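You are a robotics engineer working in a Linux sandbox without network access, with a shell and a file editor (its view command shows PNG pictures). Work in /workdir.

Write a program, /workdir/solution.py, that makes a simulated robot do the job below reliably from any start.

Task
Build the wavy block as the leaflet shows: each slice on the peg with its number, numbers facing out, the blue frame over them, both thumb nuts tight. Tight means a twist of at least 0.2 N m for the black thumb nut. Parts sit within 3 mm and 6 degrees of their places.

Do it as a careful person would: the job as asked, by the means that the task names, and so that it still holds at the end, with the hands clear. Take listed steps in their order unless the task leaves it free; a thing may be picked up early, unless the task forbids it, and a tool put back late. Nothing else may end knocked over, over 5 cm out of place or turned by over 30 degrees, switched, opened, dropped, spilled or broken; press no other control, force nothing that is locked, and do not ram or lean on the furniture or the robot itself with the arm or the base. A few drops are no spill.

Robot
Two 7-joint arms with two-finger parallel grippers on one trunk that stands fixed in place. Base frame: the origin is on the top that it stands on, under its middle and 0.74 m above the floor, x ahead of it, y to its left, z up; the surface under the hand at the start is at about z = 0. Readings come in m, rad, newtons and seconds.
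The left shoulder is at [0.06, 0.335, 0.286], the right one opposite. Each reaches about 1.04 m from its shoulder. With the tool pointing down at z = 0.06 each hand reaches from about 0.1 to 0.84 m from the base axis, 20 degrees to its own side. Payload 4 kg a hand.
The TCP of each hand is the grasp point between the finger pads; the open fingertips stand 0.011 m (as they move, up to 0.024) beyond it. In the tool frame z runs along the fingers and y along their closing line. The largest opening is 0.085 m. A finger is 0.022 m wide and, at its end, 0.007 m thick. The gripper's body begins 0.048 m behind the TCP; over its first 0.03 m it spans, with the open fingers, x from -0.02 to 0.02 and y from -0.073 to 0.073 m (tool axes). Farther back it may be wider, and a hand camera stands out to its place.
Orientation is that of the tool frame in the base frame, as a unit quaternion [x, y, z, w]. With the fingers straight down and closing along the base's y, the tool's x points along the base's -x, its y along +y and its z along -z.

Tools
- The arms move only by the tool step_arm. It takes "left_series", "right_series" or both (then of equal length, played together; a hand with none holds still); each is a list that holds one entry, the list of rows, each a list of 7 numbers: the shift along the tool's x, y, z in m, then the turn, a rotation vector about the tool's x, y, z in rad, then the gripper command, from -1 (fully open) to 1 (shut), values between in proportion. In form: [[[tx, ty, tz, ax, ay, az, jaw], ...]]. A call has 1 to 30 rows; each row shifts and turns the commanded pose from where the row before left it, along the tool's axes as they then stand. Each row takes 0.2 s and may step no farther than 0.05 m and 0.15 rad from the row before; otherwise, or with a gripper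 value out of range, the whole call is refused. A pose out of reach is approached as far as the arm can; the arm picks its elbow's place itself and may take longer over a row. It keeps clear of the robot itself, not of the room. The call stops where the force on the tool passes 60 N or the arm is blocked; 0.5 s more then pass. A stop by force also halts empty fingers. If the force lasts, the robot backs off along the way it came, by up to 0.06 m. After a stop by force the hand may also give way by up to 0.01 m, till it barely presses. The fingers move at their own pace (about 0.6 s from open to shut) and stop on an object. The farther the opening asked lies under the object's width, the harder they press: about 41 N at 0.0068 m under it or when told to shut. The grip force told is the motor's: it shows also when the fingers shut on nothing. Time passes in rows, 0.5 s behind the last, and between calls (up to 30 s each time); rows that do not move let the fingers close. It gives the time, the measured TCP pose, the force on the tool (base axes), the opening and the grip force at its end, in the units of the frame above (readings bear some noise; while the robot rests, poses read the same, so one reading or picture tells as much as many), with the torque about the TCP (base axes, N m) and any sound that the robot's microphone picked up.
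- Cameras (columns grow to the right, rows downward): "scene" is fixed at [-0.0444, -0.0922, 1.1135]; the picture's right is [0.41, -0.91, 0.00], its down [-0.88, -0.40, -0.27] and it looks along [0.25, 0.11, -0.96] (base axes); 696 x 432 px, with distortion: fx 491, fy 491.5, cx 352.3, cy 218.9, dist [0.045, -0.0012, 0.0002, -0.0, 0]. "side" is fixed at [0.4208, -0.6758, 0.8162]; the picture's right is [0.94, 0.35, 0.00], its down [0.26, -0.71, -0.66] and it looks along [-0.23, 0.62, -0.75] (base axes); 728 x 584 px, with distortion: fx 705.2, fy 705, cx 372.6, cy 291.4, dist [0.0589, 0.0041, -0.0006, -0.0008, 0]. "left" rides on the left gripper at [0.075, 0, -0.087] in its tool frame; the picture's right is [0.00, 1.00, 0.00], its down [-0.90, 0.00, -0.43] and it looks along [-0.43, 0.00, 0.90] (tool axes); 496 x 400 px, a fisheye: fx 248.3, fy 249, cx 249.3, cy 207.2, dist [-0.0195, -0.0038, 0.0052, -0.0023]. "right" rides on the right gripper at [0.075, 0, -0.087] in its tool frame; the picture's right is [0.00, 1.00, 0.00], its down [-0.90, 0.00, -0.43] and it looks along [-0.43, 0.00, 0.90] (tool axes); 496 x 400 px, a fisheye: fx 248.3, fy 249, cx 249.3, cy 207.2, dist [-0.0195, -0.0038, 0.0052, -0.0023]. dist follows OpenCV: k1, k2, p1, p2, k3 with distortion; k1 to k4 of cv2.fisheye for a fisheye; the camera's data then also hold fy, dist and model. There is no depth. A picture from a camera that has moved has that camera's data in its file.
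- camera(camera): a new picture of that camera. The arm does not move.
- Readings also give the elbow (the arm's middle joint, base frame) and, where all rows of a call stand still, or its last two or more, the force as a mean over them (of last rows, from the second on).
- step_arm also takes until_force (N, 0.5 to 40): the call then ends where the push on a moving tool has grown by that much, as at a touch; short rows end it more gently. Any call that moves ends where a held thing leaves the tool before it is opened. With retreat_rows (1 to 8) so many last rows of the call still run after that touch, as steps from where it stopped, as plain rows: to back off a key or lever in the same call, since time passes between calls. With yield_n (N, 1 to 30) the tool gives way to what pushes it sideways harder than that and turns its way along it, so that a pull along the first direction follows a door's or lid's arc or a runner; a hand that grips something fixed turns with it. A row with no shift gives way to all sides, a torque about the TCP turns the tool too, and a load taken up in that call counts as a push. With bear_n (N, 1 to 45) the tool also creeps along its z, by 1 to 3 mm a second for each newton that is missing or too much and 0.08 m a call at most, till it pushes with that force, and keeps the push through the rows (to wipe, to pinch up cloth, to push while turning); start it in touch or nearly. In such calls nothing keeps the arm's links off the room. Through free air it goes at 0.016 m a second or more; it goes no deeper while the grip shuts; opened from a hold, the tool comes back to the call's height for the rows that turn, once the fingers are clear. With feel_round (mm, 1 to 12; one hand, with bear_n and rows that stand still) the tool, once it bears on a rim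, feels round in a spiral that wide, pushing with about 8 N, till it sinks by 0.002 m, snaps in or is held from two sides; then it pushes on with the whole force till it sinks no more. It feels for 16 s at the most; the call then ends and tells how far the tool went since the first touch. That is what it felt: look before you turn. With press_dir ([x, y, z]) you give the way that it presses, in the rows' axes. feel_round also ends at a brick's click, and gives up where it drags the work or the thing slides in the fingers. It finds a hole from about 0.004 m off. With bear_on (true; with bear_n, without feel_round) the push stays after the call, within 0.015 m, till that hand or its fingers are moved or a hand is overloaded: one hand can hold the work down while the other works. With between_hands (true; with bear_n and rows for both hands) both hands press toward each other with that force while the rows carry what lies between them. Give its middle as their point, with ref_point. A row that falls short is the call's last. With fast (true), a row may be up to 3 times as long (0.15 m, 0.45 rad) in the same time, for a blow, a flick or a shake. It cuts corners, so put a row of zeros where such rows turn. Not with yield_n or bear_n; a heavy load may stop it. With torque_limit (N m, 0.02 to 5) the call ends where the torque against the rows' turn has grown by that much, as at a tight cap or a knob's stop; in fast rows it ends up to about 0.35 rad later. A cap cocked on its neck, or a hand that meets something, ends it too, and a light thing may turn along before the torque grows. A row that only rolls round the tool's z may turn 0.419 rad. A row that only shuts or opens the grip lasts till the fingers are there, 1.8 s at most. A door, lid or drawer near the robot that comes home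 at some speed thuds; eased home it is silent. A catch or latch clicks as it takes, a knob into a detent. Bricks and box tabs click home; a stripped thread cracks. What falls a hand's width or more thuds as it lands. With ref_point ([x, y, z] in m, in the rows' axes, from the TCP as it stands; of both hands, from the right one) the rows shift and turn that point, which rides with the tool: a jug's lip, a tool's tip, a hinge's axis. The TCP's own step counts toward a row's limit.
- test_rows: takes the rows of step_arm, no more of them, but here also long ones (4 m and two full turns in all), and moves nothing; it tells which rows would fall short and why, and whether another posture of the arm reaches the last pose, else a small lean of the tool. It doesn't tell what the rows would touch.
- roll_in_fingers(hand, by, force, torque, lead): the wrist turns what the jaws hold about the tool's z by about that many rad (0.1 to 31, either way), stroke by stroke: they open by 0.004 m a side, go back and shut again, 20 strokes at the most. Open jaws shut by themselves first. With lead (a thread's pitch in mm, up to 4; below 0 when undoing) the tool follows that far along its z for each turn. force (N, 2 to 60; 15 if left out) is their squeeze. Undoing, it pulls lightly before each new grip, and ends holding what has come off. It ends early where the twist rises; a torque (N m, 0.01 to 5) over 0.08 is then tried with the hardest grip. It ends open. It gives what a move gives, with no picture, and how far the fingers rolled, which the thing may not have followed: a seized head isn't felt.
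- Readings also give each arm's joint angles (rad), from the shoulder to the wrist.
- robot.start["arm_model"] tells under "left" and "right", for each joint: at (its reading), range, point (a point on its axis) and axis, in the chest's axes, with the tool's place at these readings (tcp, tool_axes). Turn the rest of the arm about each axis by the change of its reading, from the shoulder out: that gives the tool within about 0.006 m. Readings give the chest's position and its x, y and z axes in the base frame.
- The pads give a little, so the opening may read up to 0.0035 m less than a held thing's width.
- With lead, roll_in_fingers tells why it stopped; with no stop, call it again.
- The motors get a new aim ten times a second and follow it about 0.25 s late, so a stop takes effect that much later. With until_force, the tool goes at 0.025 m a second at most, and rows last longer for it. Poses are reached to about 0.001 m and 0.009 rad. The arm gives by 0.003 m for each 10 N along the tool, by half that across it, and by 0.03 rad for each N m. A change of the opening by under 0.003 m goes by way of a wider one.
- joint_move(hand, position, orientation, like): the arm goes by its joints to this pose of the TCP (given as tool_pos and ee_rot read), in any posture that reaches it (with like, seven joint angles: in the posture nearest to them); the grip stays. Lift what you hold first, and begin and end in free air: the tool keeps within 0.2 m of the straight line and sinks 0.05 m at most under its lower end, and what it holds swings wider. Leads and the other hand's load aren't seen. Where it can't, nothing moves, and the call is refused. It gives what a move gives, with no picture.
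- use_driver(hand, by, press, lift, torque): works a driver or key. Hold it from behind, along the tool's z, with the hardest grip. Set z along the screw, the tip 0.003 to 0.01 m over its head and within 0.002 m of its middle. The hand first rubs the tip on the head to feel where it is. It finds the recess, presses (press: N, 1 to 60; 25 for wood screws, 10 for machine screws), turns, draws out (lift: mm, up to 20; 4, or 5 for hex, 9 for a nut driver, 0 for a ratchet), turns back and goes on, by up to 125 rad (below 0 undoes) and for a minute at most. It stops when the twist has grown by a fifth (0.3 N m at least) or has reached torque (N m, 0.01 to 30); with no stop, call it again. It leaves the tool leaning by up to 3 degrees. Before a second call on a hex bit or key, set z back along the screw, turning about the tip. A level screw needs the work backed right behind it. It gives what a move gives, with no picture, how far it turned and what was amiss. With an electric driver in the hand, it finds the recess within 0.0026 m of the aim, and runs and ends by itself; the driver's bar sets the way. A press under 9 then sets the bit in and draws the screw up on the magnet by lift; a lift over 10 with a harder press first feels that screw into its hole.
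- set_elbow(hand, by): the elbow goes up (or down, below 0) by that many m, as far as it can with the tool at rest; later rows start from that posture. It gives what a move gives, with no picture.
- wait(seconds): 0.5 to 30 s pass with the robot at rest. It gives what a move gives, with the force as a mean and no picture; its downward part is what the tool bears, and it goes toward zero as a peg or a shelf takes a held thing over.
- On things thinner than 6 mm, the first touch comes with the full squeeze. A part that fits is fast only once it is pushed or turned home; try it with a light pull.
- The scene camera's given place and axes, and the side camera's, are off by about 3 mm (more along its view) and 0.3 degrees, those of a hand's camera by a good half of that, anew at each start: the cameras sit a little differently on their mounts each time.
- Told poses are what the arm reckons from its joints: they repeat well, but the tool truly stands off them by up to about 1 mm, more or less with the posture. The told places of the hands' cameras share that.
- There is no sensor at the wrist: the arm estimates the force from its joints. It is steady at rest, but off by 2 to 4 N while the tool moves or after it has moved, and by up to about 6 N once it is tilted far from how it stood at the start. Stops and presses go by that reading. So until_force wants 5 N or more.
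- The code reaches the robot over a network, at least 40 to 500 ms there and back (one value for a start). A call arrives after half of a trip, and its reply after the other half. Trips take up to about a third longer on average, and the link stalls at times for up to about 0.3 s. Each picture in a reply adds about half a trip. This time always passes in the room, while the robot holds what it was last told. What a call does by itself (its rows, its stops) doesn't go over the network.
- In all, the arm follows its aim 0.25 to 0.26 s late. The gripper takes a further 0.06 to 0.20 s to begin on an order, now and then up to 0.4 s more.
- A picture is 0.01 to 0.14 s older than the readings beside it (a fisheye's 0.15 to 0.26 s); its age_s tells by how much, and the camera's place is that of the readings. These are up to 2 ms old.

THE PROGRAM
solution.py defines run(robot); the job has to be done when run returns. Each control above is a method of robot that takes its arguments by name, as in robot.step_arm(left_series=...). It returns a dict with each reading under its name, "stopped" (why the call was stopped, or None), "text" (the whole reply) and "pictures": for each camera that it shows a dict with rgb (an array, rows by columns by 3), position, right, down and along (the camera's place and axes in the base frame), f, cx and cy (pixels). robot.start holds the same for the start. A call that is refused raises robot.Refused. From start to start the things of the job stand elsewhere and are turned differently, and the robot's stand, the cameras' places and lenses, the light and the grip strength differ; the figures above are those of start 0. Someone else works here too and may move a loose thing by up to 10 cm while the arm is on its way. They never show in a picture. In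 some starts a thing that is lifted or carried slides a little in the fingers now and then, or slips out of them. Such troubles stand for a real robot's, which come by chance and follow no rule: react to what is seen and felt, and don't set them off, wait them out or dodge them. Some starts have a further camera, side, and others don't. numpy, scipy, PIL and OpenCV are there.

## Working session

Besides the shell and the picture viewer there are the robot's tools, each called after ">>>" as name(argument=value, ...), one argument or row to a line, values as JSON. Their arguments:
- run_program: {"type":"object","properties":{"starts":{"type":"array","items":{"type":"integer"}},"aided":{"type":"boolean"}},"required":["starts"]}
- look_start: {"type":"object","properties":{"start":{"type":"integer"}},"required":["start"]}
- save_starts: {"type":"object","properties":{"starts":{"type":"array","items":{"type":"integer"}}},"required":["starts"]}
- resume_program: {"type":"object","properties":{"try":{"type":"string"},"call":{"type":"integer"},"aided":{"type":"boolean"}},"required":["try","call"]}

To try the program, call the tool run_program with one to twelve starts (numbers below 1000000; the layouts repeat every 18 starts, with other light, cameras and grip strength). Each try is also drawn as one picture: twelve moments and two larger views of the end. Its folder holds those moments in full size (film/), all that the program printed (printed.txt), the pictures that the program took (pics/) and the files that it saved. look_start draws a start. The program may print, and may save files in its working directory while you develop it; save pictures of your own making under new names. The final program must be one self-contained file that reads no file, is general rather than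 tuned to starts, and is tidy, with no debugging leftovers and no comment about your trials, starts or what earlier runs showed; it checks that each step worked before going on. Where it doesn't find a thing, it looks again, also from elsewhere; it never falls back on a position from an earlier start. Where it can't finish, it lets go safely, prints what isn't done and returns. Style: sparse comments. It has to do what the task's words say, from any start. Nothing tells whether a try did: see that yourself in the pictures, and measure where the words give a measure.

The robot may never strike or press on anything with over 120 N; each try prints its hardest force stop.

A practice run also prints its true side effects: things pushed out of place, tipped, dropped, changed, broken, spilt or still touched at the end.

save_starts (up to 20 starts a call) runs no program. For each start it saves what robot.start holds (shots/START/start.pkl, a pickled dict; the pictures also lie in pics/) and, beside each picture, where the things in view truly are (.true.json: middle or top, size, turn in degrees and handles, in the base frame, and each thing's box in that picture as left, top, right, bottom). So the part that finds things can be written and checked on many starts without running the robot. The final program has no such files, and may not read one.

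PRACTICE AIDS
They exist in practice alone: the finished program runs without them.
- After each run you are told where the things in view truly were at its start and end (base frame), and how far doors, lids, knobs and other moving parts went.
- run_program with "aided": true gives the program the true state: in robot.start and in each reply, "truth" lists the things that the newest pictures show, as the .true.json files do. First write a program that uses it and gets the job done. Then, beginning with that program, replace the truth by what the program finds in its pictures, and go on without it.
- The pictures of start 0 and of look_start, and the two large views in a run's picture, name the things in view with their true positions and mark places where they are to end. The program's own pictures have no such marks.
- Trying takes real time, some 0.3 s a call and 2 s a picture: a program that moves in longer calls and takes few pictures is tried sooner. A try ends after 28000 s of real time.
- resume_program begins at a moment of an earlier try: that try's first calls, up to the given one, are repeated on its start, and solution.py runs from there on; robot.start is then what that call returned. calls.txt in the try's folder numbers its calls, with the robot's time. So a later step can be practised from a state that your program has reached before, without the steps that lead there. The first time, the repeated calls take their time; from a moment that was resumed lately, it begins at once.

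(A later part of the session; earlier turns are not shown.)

>>> run_program(
  starts=[75,48,49,53,46,45],
  aided=true,
)

```text
start 75: the program ran to its end; ended at 1382 s after 413 calls; force stops 0; side effects: none; picture: runs/035_start75/film.png
truly, at the start (base frame, m): block slice middle [0.408, -0.348, 0.026], turned -130.0 degrees; block slice middle [0.186, 0.343, 0.022], turned -140.0 degrees; block slice middle [0.167, -0.024, 0.029], turned -153.0 degrees; block slice middle [0.366, 0.319, 0.034], turned -81.0 degrees; block slice middle [0.577, -0.192, 0.035], turned -24.0 degrees; block slice middle [0.294, -0.239, 0.034], turned -91.0 degrees; block slice middle [0.277, 0.27, 0.029], turned 155.0 degrees; block slice middle [0.435, 0.152, 0.027], turned -97.0 degrees; blue clamp frame middle [0.399, -0.038, 0.007], turned -82.0 degrees; black thumb nut middle [0.391, 0.261, 0.008], turned -150.0 degrees; black thumb nut middle [0.255, -0.194, 0.008], turned -171.0 degrees; leaflet middle [0.607, 0.078, 0.133], turned -95.0 degrees; filament spool middle [0.605, -0.41, 0.033], turned 90.0 degrees
truly, at the end (base frame, m): block slice middle [0.29, 0.125, 0.037], turned -90.0 degrees; block slice middle [0.29, 0.106, 0.034], turned -90.0 degrees; block slice middle [0.29, 0.088, 0.04], turned -90.0 degrees; block slice middle [0.29, 0.07, 0.046], turned -90.0 degrees; block slice middle [0.29, 0.051, 0.047], turned -90.0 degrees; block slice middle [0.29, 0.032, 0.046], turned -90.0 degrees; block slice middle [0.29, 0.014, 0.041], turned -90.0 degrees; block slice middle [0.29, -0.005, 0.039], turned -90.0 degrees; blue clamp frame middle [0.29, 0.06, 0.027], turned -90.0 degrees; black thumb nut middle [0.29, 0.174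, 0.041], turned -39.0 degrees; black thumb nut middle [0.29, -0.054, 0.041], turned -176.0 degrees; leaflet middle [0.607, 0.078, 0.133], turned -95.0 degrees; filament spool middle [0.605, 0.53, 0.033], turned 90.0 degrees
setback: the slice slipped out of the fingers
EXP 1 l 0.031 20 0.3 by 15.7 0.0 [1709] 1709
EXP 1 l 0.031 20 0.3 by 5.1 0.0 [2004] 2004
EXP 2 r 0.031 20 0.3 by 3.2 0.21 [2004, 1913] 3917
EXP 2 r 0.0275 60 0.4 by 4.0 0.0 [2004, 1983] 3987
EXP 2 r 0.0275 60 0.4 by 4.0 0.0 [2004, 1986] 3990
EXP 2 r 0.0275 60 0.3 by 4.0 0.0 [2004, 1988] 3992
EXP 2 r 0.0275 60 0.25 by 3.0 0.25 [2004, 1990] 3994
EXP 1 r 0.0275 60 0.4 by 4.0 0.0 [2005, 1990] 3995
EXP 1 r 0.0275 60 0.4 by 4.0 0.0 [2007, 1990] 3997
EXP 1 r 0.0275 60 0.3 by 4.0 0.0 [2008, 1990] 3998
EXP 1 r 0.0275 60 0.25 by 0.0 0.25 [2008, 1990] 3998
EXP built [] 1158.7
EXP 1 r 0.0275 60 1.5 by 4.0 0.0 [2009, 1990] 3999
EXP 1 r 0.0275 60 1.5 by 4.0 0.0 [2010, 1990] 4000
EXP own 0.4 [2011, 1990] 4001
EXP own 0.4 [2011, 1990] 4001
EXP 1 r 0.0262 60 1.5 by 4.0 0.0 [2013, 1990] 4003
EXP 1 r 0.0262 60 1.5 by 4.0 0.0 [2013, 1990] 4003
EXP own 0.06 [2015, 1990] 4005
EXP own 0.06 [2017, 1990] 4007
EXP 1 r 0.03 60 1.5 by 4.0 0.0 [2018, 1990] 4008
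EXP 1 r 0.03 60 1.5 by 4.0 0.0 [2019, 1990] 4009

start 48: the program ran to its end; ended at 1674 s after 463 calls; force stops 0; side effects: none; picture: runs/035_start48/film.png
truly, at the start (base frame, m): block slice middle [0.459, -0.458, 0.026], turned -174.0 degrees; block slice middle [0.096, 0.098, 0.022], turned 62.0 degrees; block slice middle [0.233, -0.343, 0.029], turned -95.0 degrees; block slice middle [0.401, 0.121, 0.034], turned -54.0 degrees; block slice middle [0.33, -0.497, 0.035], turned 86.0 degrees; block slice middle [0.135, -0.387, 0.034], turned -80.0 degrees; block slice middle [0.273, 0.088, 0.029], turned -180.0 degrees; block slice middle [0.484, 0.142, 0.027], turned 114.0 degrees; blue clamp frame middle [0.456, -0.105, 0.007], turned -90.0 degrees; black thumb nut middle [0.167, 0.177, 0.008], turned 47.0 degrees; black thumb nut middle [0.334, -0.443, 0.008], turned -53.0 degrees; leaflet middle [0.612, -0.173, 0.133], turned -91.0 degrees; filament spool middle [0.605, -0.61, 0.033], turned 90.0 degrees
truly, at the end (base frame, m): block slice middle [0.29, -0.075, 0.037], turned -90.0 degrees; block slice middle [0.29, -0.094, 0.034], turned -90.0 degrees; block slice middle [0.29, -0.112, 0.04], turned -90.0 degrees; block slice middle [0.29, -0.131, 0.046], turned -90.0 degrees; block slice middle [0.29, -0.149, 0.047], turned -90.0 degrees; block slice middle [0.29, -0.168, 0.046], turned -90.0 degrees; block slice middle [0.29, -0.186, 0.041], turned -90.0 degrees; block slice middle [0.29, -0.205, 0.039], turned -89.0 degrees; blue clamp frame middle [0.289, -0.14, 0.027], turned 90.0 degrees; black thumb nut middle [0.29, -0.026, 0.041], turned -175.0 degrees; black thumb nut middle [0.29, -0.254, 0.041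], turned -72.0 degrees; leaflet middle [0.612, -0.173, 0.133], turned -91.0 degrees
setback: the frame slipped out of the fingers
EXP 1 r 0.031 20 0.3 by 15.7 0.0 [1731] 1731
EXP 1 r 0.031 20 0.3 by 4.8 0.0 [2006] 2006
EXP 2 l 0.031 20 0.3 by 3.5 0.25 [2006, 1947] 3953
EXP 2 l 0.0275 60 0.4 by 4.0 0.0 [2006, 1985] 3991
EXP 2 l 0.0275 60 0.4 by 4.0 0.0 [2006, 1986] 3992
EXP 2 l 0.0275 60 0.3 by 3.7 0.0 [2006, 1991] 3997
EXP 2 l 0.0275 60 0.25 by 0.0 0.0 [2006, 1992] 3998
EXP 1 l 0.0275 60 0.4 by 4.0 0.0 [2008, 1992] 4000
EXP 1 l 0.0275 60 0.4 by 4.0 0.0 [2010, 1992] 4002
EXP 1 l 0.0275 60 0.3 by 0.9 0.3 [2010, 1992] 4002
setback: a nut does not get tight
EXP 2 l 0.0275 60 0.4 by 4.0 0.0 [2010, 1993] 4003
EXP 2 l 0.0275 60 0.4 by 4.0 0.0 [2010, 1995] 4005
EXP 2 l 0.0275 60 0.3 by 4.0 0.0 [2010, 1997] 4007
EXP 2 l 0.0275 60 0.25 by 4.0 0.0 [2010, 2000] 4010
setback: a nut does not get tight
EXP 2 l 0.0275 60 0.4 by 4.0 0.0 [2010, 2001] 4011
EXP 2 l 0.0275 60 0.4 by 4.0 0.0 [2010, 2002] 4012
EXP 2 l 0.0275 60 0.3 by 4.0 0.0 [2010, 2004] 4014
EXP 2 l 0.0275 60 0.25 by 0.3 0.25 [2010, 2004] 4014
EXP built [] 1444.3
EXP own 0.4 [2011, 2004] 4015
EXP own 0.4 [2012, 2004] 4016
EXP 1 l 0.0262 60 1.5 by 4.0 0.0 [2013, 2004] 4017
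EXP 1 l 0.0262 60 1.5 by 4.0 0.0 [2014, 2004] 4018
EXP own 0.06 [2016, 2004] 4020
EXP own 0.06 [2018, 2004] 4022
EXP 1 l 0.03 60 1.5 by 4.0 0.0 [2019, 2004] 4023
EXP 1 l 0.03 60 1.5 by 4.0 0.0 [2019, 2004] 4023
EXP 1 l 0.0275 60 1.5 by 4.0 0.0 [2020, 2004] 4024
EXP 1 l 0.0275 60 1.5 by 4.0 0.0 [2021, 2004] 4025

start 49: the program ran to its end; ended at 1352 s after 455 calls; force stops 0; side effects: none; picture: runs/035_start49/film.png
truly, at the start (base frame, m): block slice middle [0.104, -0.033, 0.026], turned 152.0 degrees; block slice middle [0.383, 0.329, 0.022], turned 102.0 degrees; block slice middle [0.133, 0.091, 0.029], turned -25.0 degrees; block slice middle [0.287, 0.329, 0.034], turned -86.0 degrees; block slice middle [0.368, -0.115, 0.035], turned 139.0 degrees; block slice middle [0.367, -0.205, 0.034], turned -71.0 degrees; block slice middle [0.313, 0.272, 0.029], turned 110.0 degrees; block slice middle [0.287, 0.468, 0.027], turned 6.0 degrees; blue clamp frame middle [0.429, 0.094, 0.007], turned 89.0 degrees; black thumb nut middle [0.425, 0.429, 0.008], turned -15.0 degrees; black thumb nut middle [0.287, -0.215, 0.008], turned -150.0 degrees; leaflet middle [0.628, 0.04, 0.133], turned -91.0 degrees; filament spool middle [0.605, -0.41, 0.033], turned 90.0 degrees
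truly, at the end (base frame, m): block slice middle [0.29, 0.125, 0.038], turned -90.0 degrees; block slice middle [0.29, 0.106, 0.034], turned -90.0 degrees; block slice middle [0.29, 0.088, 0.04], turned -90.0 degrees; block slice middle [0.29, 0.069, 0.046], turned -90.0 degrees; block slice middle [0.29, 0.051, 0.047], turned -90.0 degrees; block slice middle [0.29, 0.032, 0.046], turned -90.0 degrees; block slice middle [0.29, 0.014, 0.041], turned -90.0 degrees; block slice middle [0.29, -0.005, 0.039], turned -90.0 degrees; blue clamp frame middle [0.291, 0.06, 0.027], turned 90.0 degrees; black thumb nut middle [0.29, -0.054, 0.041], turned -116.0 degrees; black thumb nut middle [0.29, 0.174, 0.041], turned 95.0 degrees; leaflet middle [0.628, 0.04, 0.133], turned -91.0 degrees; filament spool middle [0.605, 0.53, 0.033], turned 90.0 degrees
setback: the slice slipped out of the fingers
setback: the frame slipped out of the fingers
EXP 1 l 0.031 20 0.3 by 15.7 0.0 [1711] 1711
EXP 1 l 0.031 20 0.3 by 5.1 0.0 [2005] 2005
EXP 2 l 0.031 20 0.3 by 15.7 0.0 [2005, 1740] 3745
EXP 2 l 0.031 20 0.3 by 3.6 0.3 [2005, 1960] 3965
EXP 2 r 0.0275 60 0.4 by 4.0 0.0 [2005, 1969] 3974
EXP 2 r 0.0275 60 0.4 by 4.0 0.0 [2005, 1972] 3977
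EXP 2 r 0.0275 60 0.3 by 0.0 0.3 [2005, 1975] 3980
EXP 1 r 0.0275 60 0.4 by 4.0 0.0 [2007, 1975] 3982
EXP 1 r 0.0275 60 0.4 by 4.0 0.0 [2008, 1975] 3983
EXP 1 r 0.0275 60 0.3 by 4.0 0.0 [2009, 1975] 3984
EXP 1 r 0.0275 60 0.25 by 0.0 0.25 [2009, 1975] 3984
EXP built [] 1143.1
EXP 1 r 0.0262 60 1.5 by 4.0 0.0 [2010, 1975] 3985
EXP 1 r 0.0262 60 1.5 by 4.0 0.0 [2012, 1975] 3987
EXP own 0.06 [2014, 1975] 3989
EXP own 0.06 [2016, 1975] 3991
EXP 1 r 0.03 60 1.5 by 4.0 0.0 [2017, 1975] 3992
EXP 1 r 0.03 60 1.5 by 4.0 0.0 [2018, 1975] 3993
EXP 1 r 0.0275 60 1.5 by 4.0 0.0 [2018, 1975] 3993
EXP 1 r 0.0275 60 1.5 by 4.0 0.0 [2019, 1975] 3994
EXP own 0.4 [2020, 1975] 3995
EXP own 0.4 [2020, 1975] 3995

start 53: the program ran to its end; ended at 1357 s after 394 calls; force stops 0; side effects: none; picture: runs/035_start53/film.png
truly, at the start (base frame, m): block slice middle [0.152, -0.168, 0.026], turned 32.0 degrees; block slice middle [0.159, 0.323, 0.022], turned -50.0 degrees; block slice middle [0.326, -0.328, 0.029], turned -138.0 degrees; block slice middle [0.429, 0.301, 0.034], turned -84.0 degrees; block slice middle [0.289, -0.468, 0.035], turned -83.0 degrees; block slice middle [0.237, -0.28, 0.034], turned -91.0 degrees; block slice middle [0.123, 0.167, 0.029], turned 125.0 degrees; block slice middle [0.273, 0.176, 0.027], turned 98.0 degrees; blue clamp frame middle [0.436, -0.045, 0.007], turned -83.0 degrees; black thumb nut middle [0.243, 0.286, 0.008], turned -36.0 degrees; black thumb nut middle [0.407, -0.217, 0.008], turned -169.0 degrees; leaflet middle [0.614, -0.104, 0.133], turned -89.0 degrees; filament spool middle [0.605, -0.51, 0.033], turned 90.0 degrees
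truly, at the end (base frame, m): block slice middle [0.29, 0.025, 0.037], turned -90.0 degrees; block slice middle [0.29, 0.007, 0.034], turned -90.0 degrees; block slice middle [0.29, -0.012, 0.04], turned -90.0 degrees; block slice middle [0.29, -0.03, 0.046], turned -90.0 degrees; block slice middle [0.29, -0.049, 0.047], turned -90.0 degrees; block slice middle [0.29, -0.068, 0.046], turned -90.0 degrees; block slice middle [0.29, -0.086, 0.041], turned -89.0 degrees; block slice middle [0.29, -0.105, 0.039], turned -90.0 degrees; blue clamp frame middle [0.289, -0.04, 0.027], turned -90.0 degrees; black thumb nut middle [0.29, 0.074, 0.041], turned 92.0 degrees; black thumb nut middle [0.29, -0.154, 0.041], turned 153.0 degrees; filament spool middle [0.605, 0.43, 0.033], turned 90.0 degrees; leaflet middle [0.614, -0.104, 0.133], turned -89.0 degrees
EXP 1 r 0.031 20 0.3 by 15.7 0.0 [1714] 1714
EXP 1 r 0.031 20 0.3 by 5.1 0.0 [2011] 2011
EXP 2 l 0.031 20 0.3 by 3.2 0.3 [2011, 1941] 3952
EXP 2 l 0.0275 60 0.4 by 4.0 0.0 [2011, 1988] 3999
EXP 2 l 0.0275 60 0.4 by 4.0 0.0 [2011, 1990] 4001
EXP 2 l 0.0275 60 0.3 by 0.0 0.3 [2011, 1990] 4001
EXP 1 r 0.0275 60 0.4 by 4.0 0.0 [2012, 1990] 4002
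EXP 1 r 0.0275 60 0.4 by 4.0 0.0 [2014, 1990] 4004
EXP 1 r 0.0275 60 0.3 by 4.0 0.0 [2017, 1990] 4007
EXP 1 r 0.0275 60 0.25 by 0.3 0.25 [2017, 1990] 4007
EXP built [] 1118.4
EXP own 0.06 [2020, 1990] 4010
EXP own 0.06 [2022, 1990] 4012
EXP 1 r 0.03 60 1.5 by 4.0 0.0 [2023, 1990] 4013
EXP 1 r 0.03 60 1.5 by 4.0 0.0 [2024, 1990] 4014
EXP 1 r 0.0275 60 1.5 by 4.0 0.0 [2025, 1990] 4015
EXP 1 r 0.0275 60 1.5 by 4.0 0.0 [2026, 1990] 4016
EXP own 0.4 [2028, 1990] 4018
EXP own 0.4 [2028, 1990] 4018
EXP 1 r 0.0262 60 1.5 by 4.0 0.0 [2030, 1990] 4020
EXP 1 r 0.0262 60 1.5 by 4.0 0.0 [2031, 1990] 4021

start 46: the program ran to its end; ended at 1172 s after 589 calls; force stops 0; side effects: none; picture: runs/035_start46/film.png
truly, at the start (base frame, m): block slice middle [0.315, -0.382, 0.026], turned 111.0 degrees; block slice middle [0.245, 0.198, 0.022], turned 150.0 degrees; block slice middle [0.406, -0.397, 0.029], turned 175.0 degrees; block slice middle [0.362, 0.254, 0.034], turned -69.0 degrees; block slice middle [0.24, -0.486, 0.035], turned 79.0 degrees; block slice middle [0.179, -0.312, 0.034], turned -70.0 degrees; block slice middle [0.076, -0.112, 0.029], turned -106.0 degrees; block slice middle [0.144, 0.202, 0.027], turned 173.0 degrees; blue clamp frame middle [0.375, -0.149, 0.007], turned -96.0 degrees; black thumb nut middle [0.422, 0.161, 0.008], turned -43.0 degrees; black thumb nut middle [0.244, -0.327, 0.008], turned 171.0 degrees; filament spool middle [0.555, -0.56, 0.033], turned 90.0 degrees; leaflet middle [0.552, -0.109, 0.133], turned -93.0 degrees
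truly, at the end (base frame, m): block slice middle [0.24, -0.025, 0.037], turned -90.0 degrees; block slice middle [0.24, -0.043, 0.034], turned -91.0 degrees; block slice middle [0.24, -0.062, 0.04], turned -90.0 degrees; block slice middle [0.24, -0.081, 0.046], turned -90.0 degrees; block slice middle [0.24, -0.099, 0.047], turned -90.0 degrees; block slice middle [0.24, -0.118, 0.046], turned -90.0 degrees; block slice middle [0.24, -0.137, 0.041], turned -90.0 degrees; block slice middle [0.24, -0.155, 0.039], turned -90.0 degrees; blue clamp frame middle [0.24, -0.09, 0.027], turned -90.0 degrees; black thumb nut middle [0.24, 0.024, 0.041], turned -14.0 degrees; black thumb nut middle [0.24, -0.204, 0.041], turned -37.0 degrees; leaflet middle [0.552, -0.109, 0.133], turned -93.0 degrees
EXP 1 r 0.031 20 0.3 by 16.4 0.0 [1701] 1701
EXP 1 r 0.031 20 0.3 by 5.3 0.0 [2006] 2006
EXP 2 l 0.031 20 0.3 by 15.5 0.0 [2006, 1701] 3707
EXP 2 l 0.031 20 0.3 by 3.8 0.3 [2006, 1951] 3957
EXP 2 l 0.0275 60 0.4 by 1.0 0.4 [2006, 2003] 4009
EXP 1 l 0.0275 60 0.4 by 0.0 0.4 [2015, 2003] 4018
EXP built [] 964.4
EXP 1 l 0.0275 60 1.5 by -2.6 0.0 [1865, 2003] 3868
EXP base -0.11 -0.14 0.17@3891 0.06@3914 0.13@3937 0.17@3959 0.24@3981 0.24@3997 0.15@4003
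EXP 1 l 0.0275 60 1.5 by -2.6 0.0 [1852, 2003] 3855
EXP base -0.15 -0.12 0.16@3877 0.08@3900 0.02@3923 0.02@3946 0.25@3969 0.21@3991 0.29@4012

start 45: the program ran to its end; ended at 1355 s after 481 calls; force stops 0; side effects: none; picture: runs/035_start45/film.png
truly, at the start (base frame, m): block slice middle [0.322, -0.174, 0.026], turned 85.0 degrees; block slice middle [0.144, 0.244, 0.022], turned 152.0 degrees; block slice middle [0.1, -0.097, 0.029], turned -30.0 degrees; block slice middle [0.46, 0.333, 0.034], turned -78.0 degrees; block slice middle [0.411, -0.198, 0.035], turned 90.0 degrees; block slice middle [0.162, -0.19, 0.034], turned -74.0 degrees; block slice middle [0.298, 0.384, 0.029], turned -161.0 degrees; block slice middle [0.329, 0.502, 0.027], turned -73.0 degrees; blue clamp frame middle [0.445, 0.031, 0.007], turned -95.0 degrees; black thumb nut middle [0.335, 0.284, 0.008], turned -84.0 degrees; black thumb nut middle [0.267, -0.317, 0.008], turned 78.0 degrees; leaflet middle [0.627, 0.102, 0.133], turned -88.0 degrees; filament spool middle [0.605, -0.41, 0.033], turned 90.0 degrees
truly, at the end (base frame, m): block slice middle [0.29, 0.125, 0.037], turned -89.0 degrees; block slice middle [0.29, 0.106, 0.034], turned -90.0 degrees; block slice middle [0.29, 0.088, 0.04], turned -90.0 degrees; block slice middle [0.29, 0.069, 0.046], turned -90.0 degrees; block slice middle [0.29, 0.051, 0.047], turned -90.0 degrees; block slice middle [0.29, 0.032, 0.046], turned -90.0 degrees; block slice middle [0.29, 0.013, 0.041], turned -90.0 degrees; block slice middle [0.29, -0.005, 0.039], turned -90.0 degrees; blue clamp frame middle [0.291, 0.059, 0.027], turned -90.0 degrees; black thumb nut middle [0.29,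 -0.054, 0.041], turned -33.0 degrees; black thumb nut middle [0.29, 0.174, 0.041], turned 168.0 degrees; leaflet middle [0.627, 0.102, 0.133], turned -88.0 degrees
setback: the slice slipped out of the fingers
EXP 1 r 0.031 20 0.3 by 15.7 0.0 [1725] 1725
EXP 1 r 0.031 20 0.3 by 4.8 0.0 [2000] 2000
setback: the nut's thread did not catch
EXP 2 r 0.031 20 0.3 by 3.1 0.25 [2000, 1941] 3941
EXP 2 r 0.0275 60 0.4 by 4.0 0.0 [2000, 2006] 4006
EXP 2 r 0.0275 60 0.4 by 0.0 0.4 [2000, 2007] 4007
EXP 1 r 0.0275 60 0.4 by 4.0 0.0 [2002, 2007] 4009
EXP 1 r 0.0275 60 0.4 by 4.0 0.0 [2005, 2007] 4012
EXP 1 r 0.0275 60 0.3 by 0.4 0.3 [2006, 2007] 4013
EXP built [] 1137.4
EXP 1 r 0.03 60 1.5 by 4.0 0.0 [2007, 2007] 4014
EXP 1 r 0.03 60 1.5 by 4.0 0.0 [2009, 2007] 4016
EXP 1 r 0.0275 60 1.5 by 4.0 0.0 [2010, 2007] 4017
EXP 1 r 0.0275 60 1.5 by 4.0 0.0 [2012, 2007] 4019
EXP own 0.4 [2013, 2007] 4020
EXP own 0.4 [2013, 2007] 4020
EXP 1 r 0.0262 60 1.5 by 4.0 0.0 [2015, 2007] 4022
EXP 1 r 0.0262 60 1.5 by 4.0 0.0 [2017, 2007] 4024
EXP own 0.06 [2019, 2007] 4026
EXP own 0.06 [2022, 2007] 4029
```

```bash
cd /workdir && cat build.sh && wc -l src/*.py && grep -h roll_in runs/035_start48/log.txt | head -40
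```

```text
#!/bin/bash
# build.sh [final] | build.sh dev | build.sh exp file
cd /workdir
python3 - "$@" <<'PY'
import sys,glob
a=sys.argv[1:]
fs=sorted(glob.glob('src/[a-y]_*.py'))
if a[0] in('dev','exp'): fs+=['src/z_debug.py']
if a[0]=='exp': fs+=a[1:]
open('solution.py','w').write('\n\n'.join(open(f).read().rstrip('\n')+'\n' for f in fs))
PY
python3 -c "exec(open('solution.py').read())" && wc -l solution.py
   152 src/a_core.py
   133 src/b_arm.py
   171 src/c_shapes.py
   205 src/d_fit.py
   116 src/e_find.py
   232 src/f_scene.py
   122 src/f_tumbled.py
   292 src/g_rig.py
   218 src/h_plan.py
   478 src/i_job.py
    91 src/z_debug.py
  2210 total
   #289 615.2 roll_in_fingers right {'torque': 0.3, 'by': 31, 'force': 20, 'lead': 1.0} p=[0.2906, -0.0265, 0.0629] F=[-0.2, 1.1, -0.3] w=0.0385 q7=-3.021  {'fingers rolled': 14.486, 'strokes': 6}
   #291 687.2 roll_in_fingers right {'torque': 0.3, 'by': 20.514, 'force': 20, 'lead': 1.0} p=[0.2911, -0.0263, 0.063] F=[0.9, 0.9, 0.7] w=0.0385 q7=-3.054  {'fingers rolled': 15.708, 'strokes': 6}
   #293 718.4 roll_in_fingers right {'torque': 0.3, 'by': 4.805999999999999, 'force': 20, 'lead': 1.0} p=[0.2908, -0.0267, 0.0633] F=[-0.5, 0.6, 1.7] w=0.0385 q7=-1.908  {'fingers rolled': 4.8, 'strokes': 3}
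   #334 848.9 roll_in_fingers left {'torque': 0.3, 'by': 31, 'force': 20, 'lead': 1.0} p=[0.2902, -0.2539, 0.0625] F=[0.1, -0.4, -2.2] w=0.0385 q7=2.777  {'fingers rolled': 13.788, 'strokes': 5}
   #336 921.7 roll_in_fingers left {'torque': 0.3, 'by': 21.212, 'force': 20, 'lead': 1.0} p=[0.2904, -0.2542, 0.0622] F=[-0.6, 1.2, 0.1] w=0.0385 q7=2.786  {'fingers rolled': 15.708, 'strokes': 6}
   #338 961.7 roll_in_fingers left {'torque': 0.3, 'by': 5.504, 'force': 20, 'lead': 1.0} p=[0.2902, -0.2541, 0.0644] F=[-0.7, 0.2, -0.5] w=0.0385 q7=0.73 it turns too hard, or the strokes slip, at about 0.25 N m {'fingers rolled': 3.543, 'strokes': 4}
   #343 993.0 roll_in_fingers left {'torque': 0.4, 'by': 4, 'force': 60} p=[0.2929, -0.2524, 0.0618] F=[0.5, -2.0, -0.7] w=0.0392 q7=1.449  {'fingers rolled': 3.997, 'strokes': 2}
   #345 1015.3 roll_in_fingers left {'torque': 0.4, 'by': 4, 'force': 60} p=[0.2907, -0.2541, 0.0602] F=[0.3, -1.4, -0.8] w=0.0395 q7=2.229  {'fingers rolled': 3.997, 'strokes': 2}
   #347 1082.9 roll_in_fingers left {'torque': 0.3, 'by': 4, 'force': 60} p=[0.29, -0.2548, 0.0616] F=[-0.3, -1.1, -1.9] w=0.0388 q7=3.06  {'fingers rolled': 3.7, 'strokes': 7}
   #349 1101.5 roll_in_fingers left {'torque': 0.25, 'by': 4, 'force': 60} p=[0.2969, -0.2298, 0.0577] F=[-0.6, -1.3, -0.2] w=0.0 q7=-0.12 the grip shut on nothing {'fingers rolled': 0.0, 'strokes': 0}
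   #356 1129.4 roll_in_fingers left {'torque': 0.4, 'by': 4, 'force': 60} p=[0.2903, -0.026, 0.0625] F=[0.9, -1.2, -0.3] w=0.0388 q7=1.234  {'fingers rolled': 3.997, 'strokes': 2}
   #358 1162.7 roll_in_fingers left {'torque': 0.4, 'by': 4, 'force': 60} p=[0.288, -0.0256, 0.0607] F=[1.4, -0.6, -1.8] w=0.0392 q7=1.972  {'fingers rolled': 3.997, 'strokes': 4}
   #360 1189.7 roll_in_fingers left {'torque': 0.3, 'by': 4, 'force': 60} p=[0.2903, -0.0257, 0.0612] F=[-0.7, -0.4, -0.6] w=0.0395 q7=0.241 the twist at the wrist rose to the torque asked for {'fingers rolled': 0.89, 'strokes': 3}
   #367 1218.8 roll_in_fingers left {'torque': 0.4, 'by': 4, 'force': 60} p=[0.292, -0.2531, 0.0619] F=[-0.6, -0.2, -0.4] w=0.0395 q7=1.433  {'fingers rolled': 3.997, 'strokes': 2}
   #369 1243.7 roll_in_fingers left {'torque': 0.4, 'by': 4, 'force': 60} p=[0.29, -0.2538, 0.0612] F=[-0.7, -0.8, 0.3] w=0.0392 q7=2.222  {'fingers rolled': 3.997, 'strokes': 2}
   #371 1276.8 roll_in_fingers left {'torque': 0.3, 'by': 4, 'force': 60} p=[0.2901, -0.254, 0.0613] F=[-1.2, -0.4, 0.0] w=0.0392 q7=2.168  {'fingers rolled': 3.997, 'strokes': 4}
   #373 1321.7 roll_in_fingers left {'torque': 0.25, 'by': 4, 'force': 60} p=[0.2881, -0.2536, 0.0608] F=[0.2, -1.0, 0.4] w=0.0395 q7=2.049  {'fingers rolled': 3.997, 'strokes': 6}
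   #379 1354.7 roll_in_fingers left {'torque': 0.4, 'by': 4, 'force': 60} p=[0.2882, -0.2544, 0.0622] F=[0.0, 0.1, -0.9] w=0.0388 q7=1.428  {'fingers rolled': 3.997, 'strokes': 2}
   #381 1380.8 roll_in_fingers left {'torque': 0.4, 'by': 4, 'force': 60} p=[0.2916, -0.2547, 0.0618] F=[-0.2, 1.1, -2.0] w=0.0392 q7=2.232  {'fingers rolled': 3.997, 'strokes': 2}
   #383 1425.0 roll_in_fingers left {'torque': 0.3, 'by': 4, 'force': 60} p=[0.2904, -0.2544, 0.0621] F=[-0.2, -1.7, -1.3] w=0.0392 q7=0.374  {'fingers rolled': 3.997, 'strokes': 5}
   #385 1440.2 roll_in_fingers left {'torque': 0.25, 'by': 4, 'force': 60} p=[0.2899, -0.2547, 0.0598] F=[1.1, -1.1, -0.9] w=0.0395 q7=0.689 the twist at the wrist rose to the torque asked for {'fingers rolled': 0.314, 'strokes': 2}
   #395 1499.4 roll_in_fingers left {'torque': 1.5, 'by': 4, 'force': 60} p=[0.2916, -0.0302, 0.0578] F=[0.2, -1.3, -1.3] w=0.0388 q7=2.634  {'fingers rolled': 3.997, 'strokes': 2}
   #397 1532.0 roll_in_fingers left {'torque': 1.5, 'by': 4, 'force': 60} p=[0.2906, -0.0256, 0.0602] F=[1.2, -0.5, 1.0] w=0.0388 q7=0.74  {'fingers rolled': 3.997, 'strokes': 3}
   #401 1595.6 roll_in_fingers left {'torque': 1.5, 'by': 4, 'force': 60} p=[0.2903, -0.0261, 0.0635] F=[0.1, -0.9, -0.6] w=0.0395 q7=2.553  {'fingers rolled': 3.997, 'strokes': 2}
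   #403 1627.4 roll_in_fingers left {'torque': 1.5, 'by': 4, 'force': 60} p=[0.2902, -0.0257, 0.0648] F=[-1.1, -0.9, -0.4] w=0.0392 q7=0.691  {'fingers rolled': 3.997, 'strokes': 3}
   #405 1649.7 roll_in_fingers left {'torque': 1.5, 'by': 4, 'force': 60} p=[0.2909, -0.0257, 0.062] F=[-0.3, -1.5, -0.9] w=0.0395 q7=1.276  {'fingers rolled': 3.997, 'strokes': 3}
   #407 1672.0 roll_in_fingers left {'torque': 1.5, 'by': 4, 'force': 60} p=[0.2906, -0.0261, 0.062] F=[1.2, -0.2, -0.4] w=0.0392 q7=1.92  {'fingers rolled': 3.997, 'strokes': 3}
```

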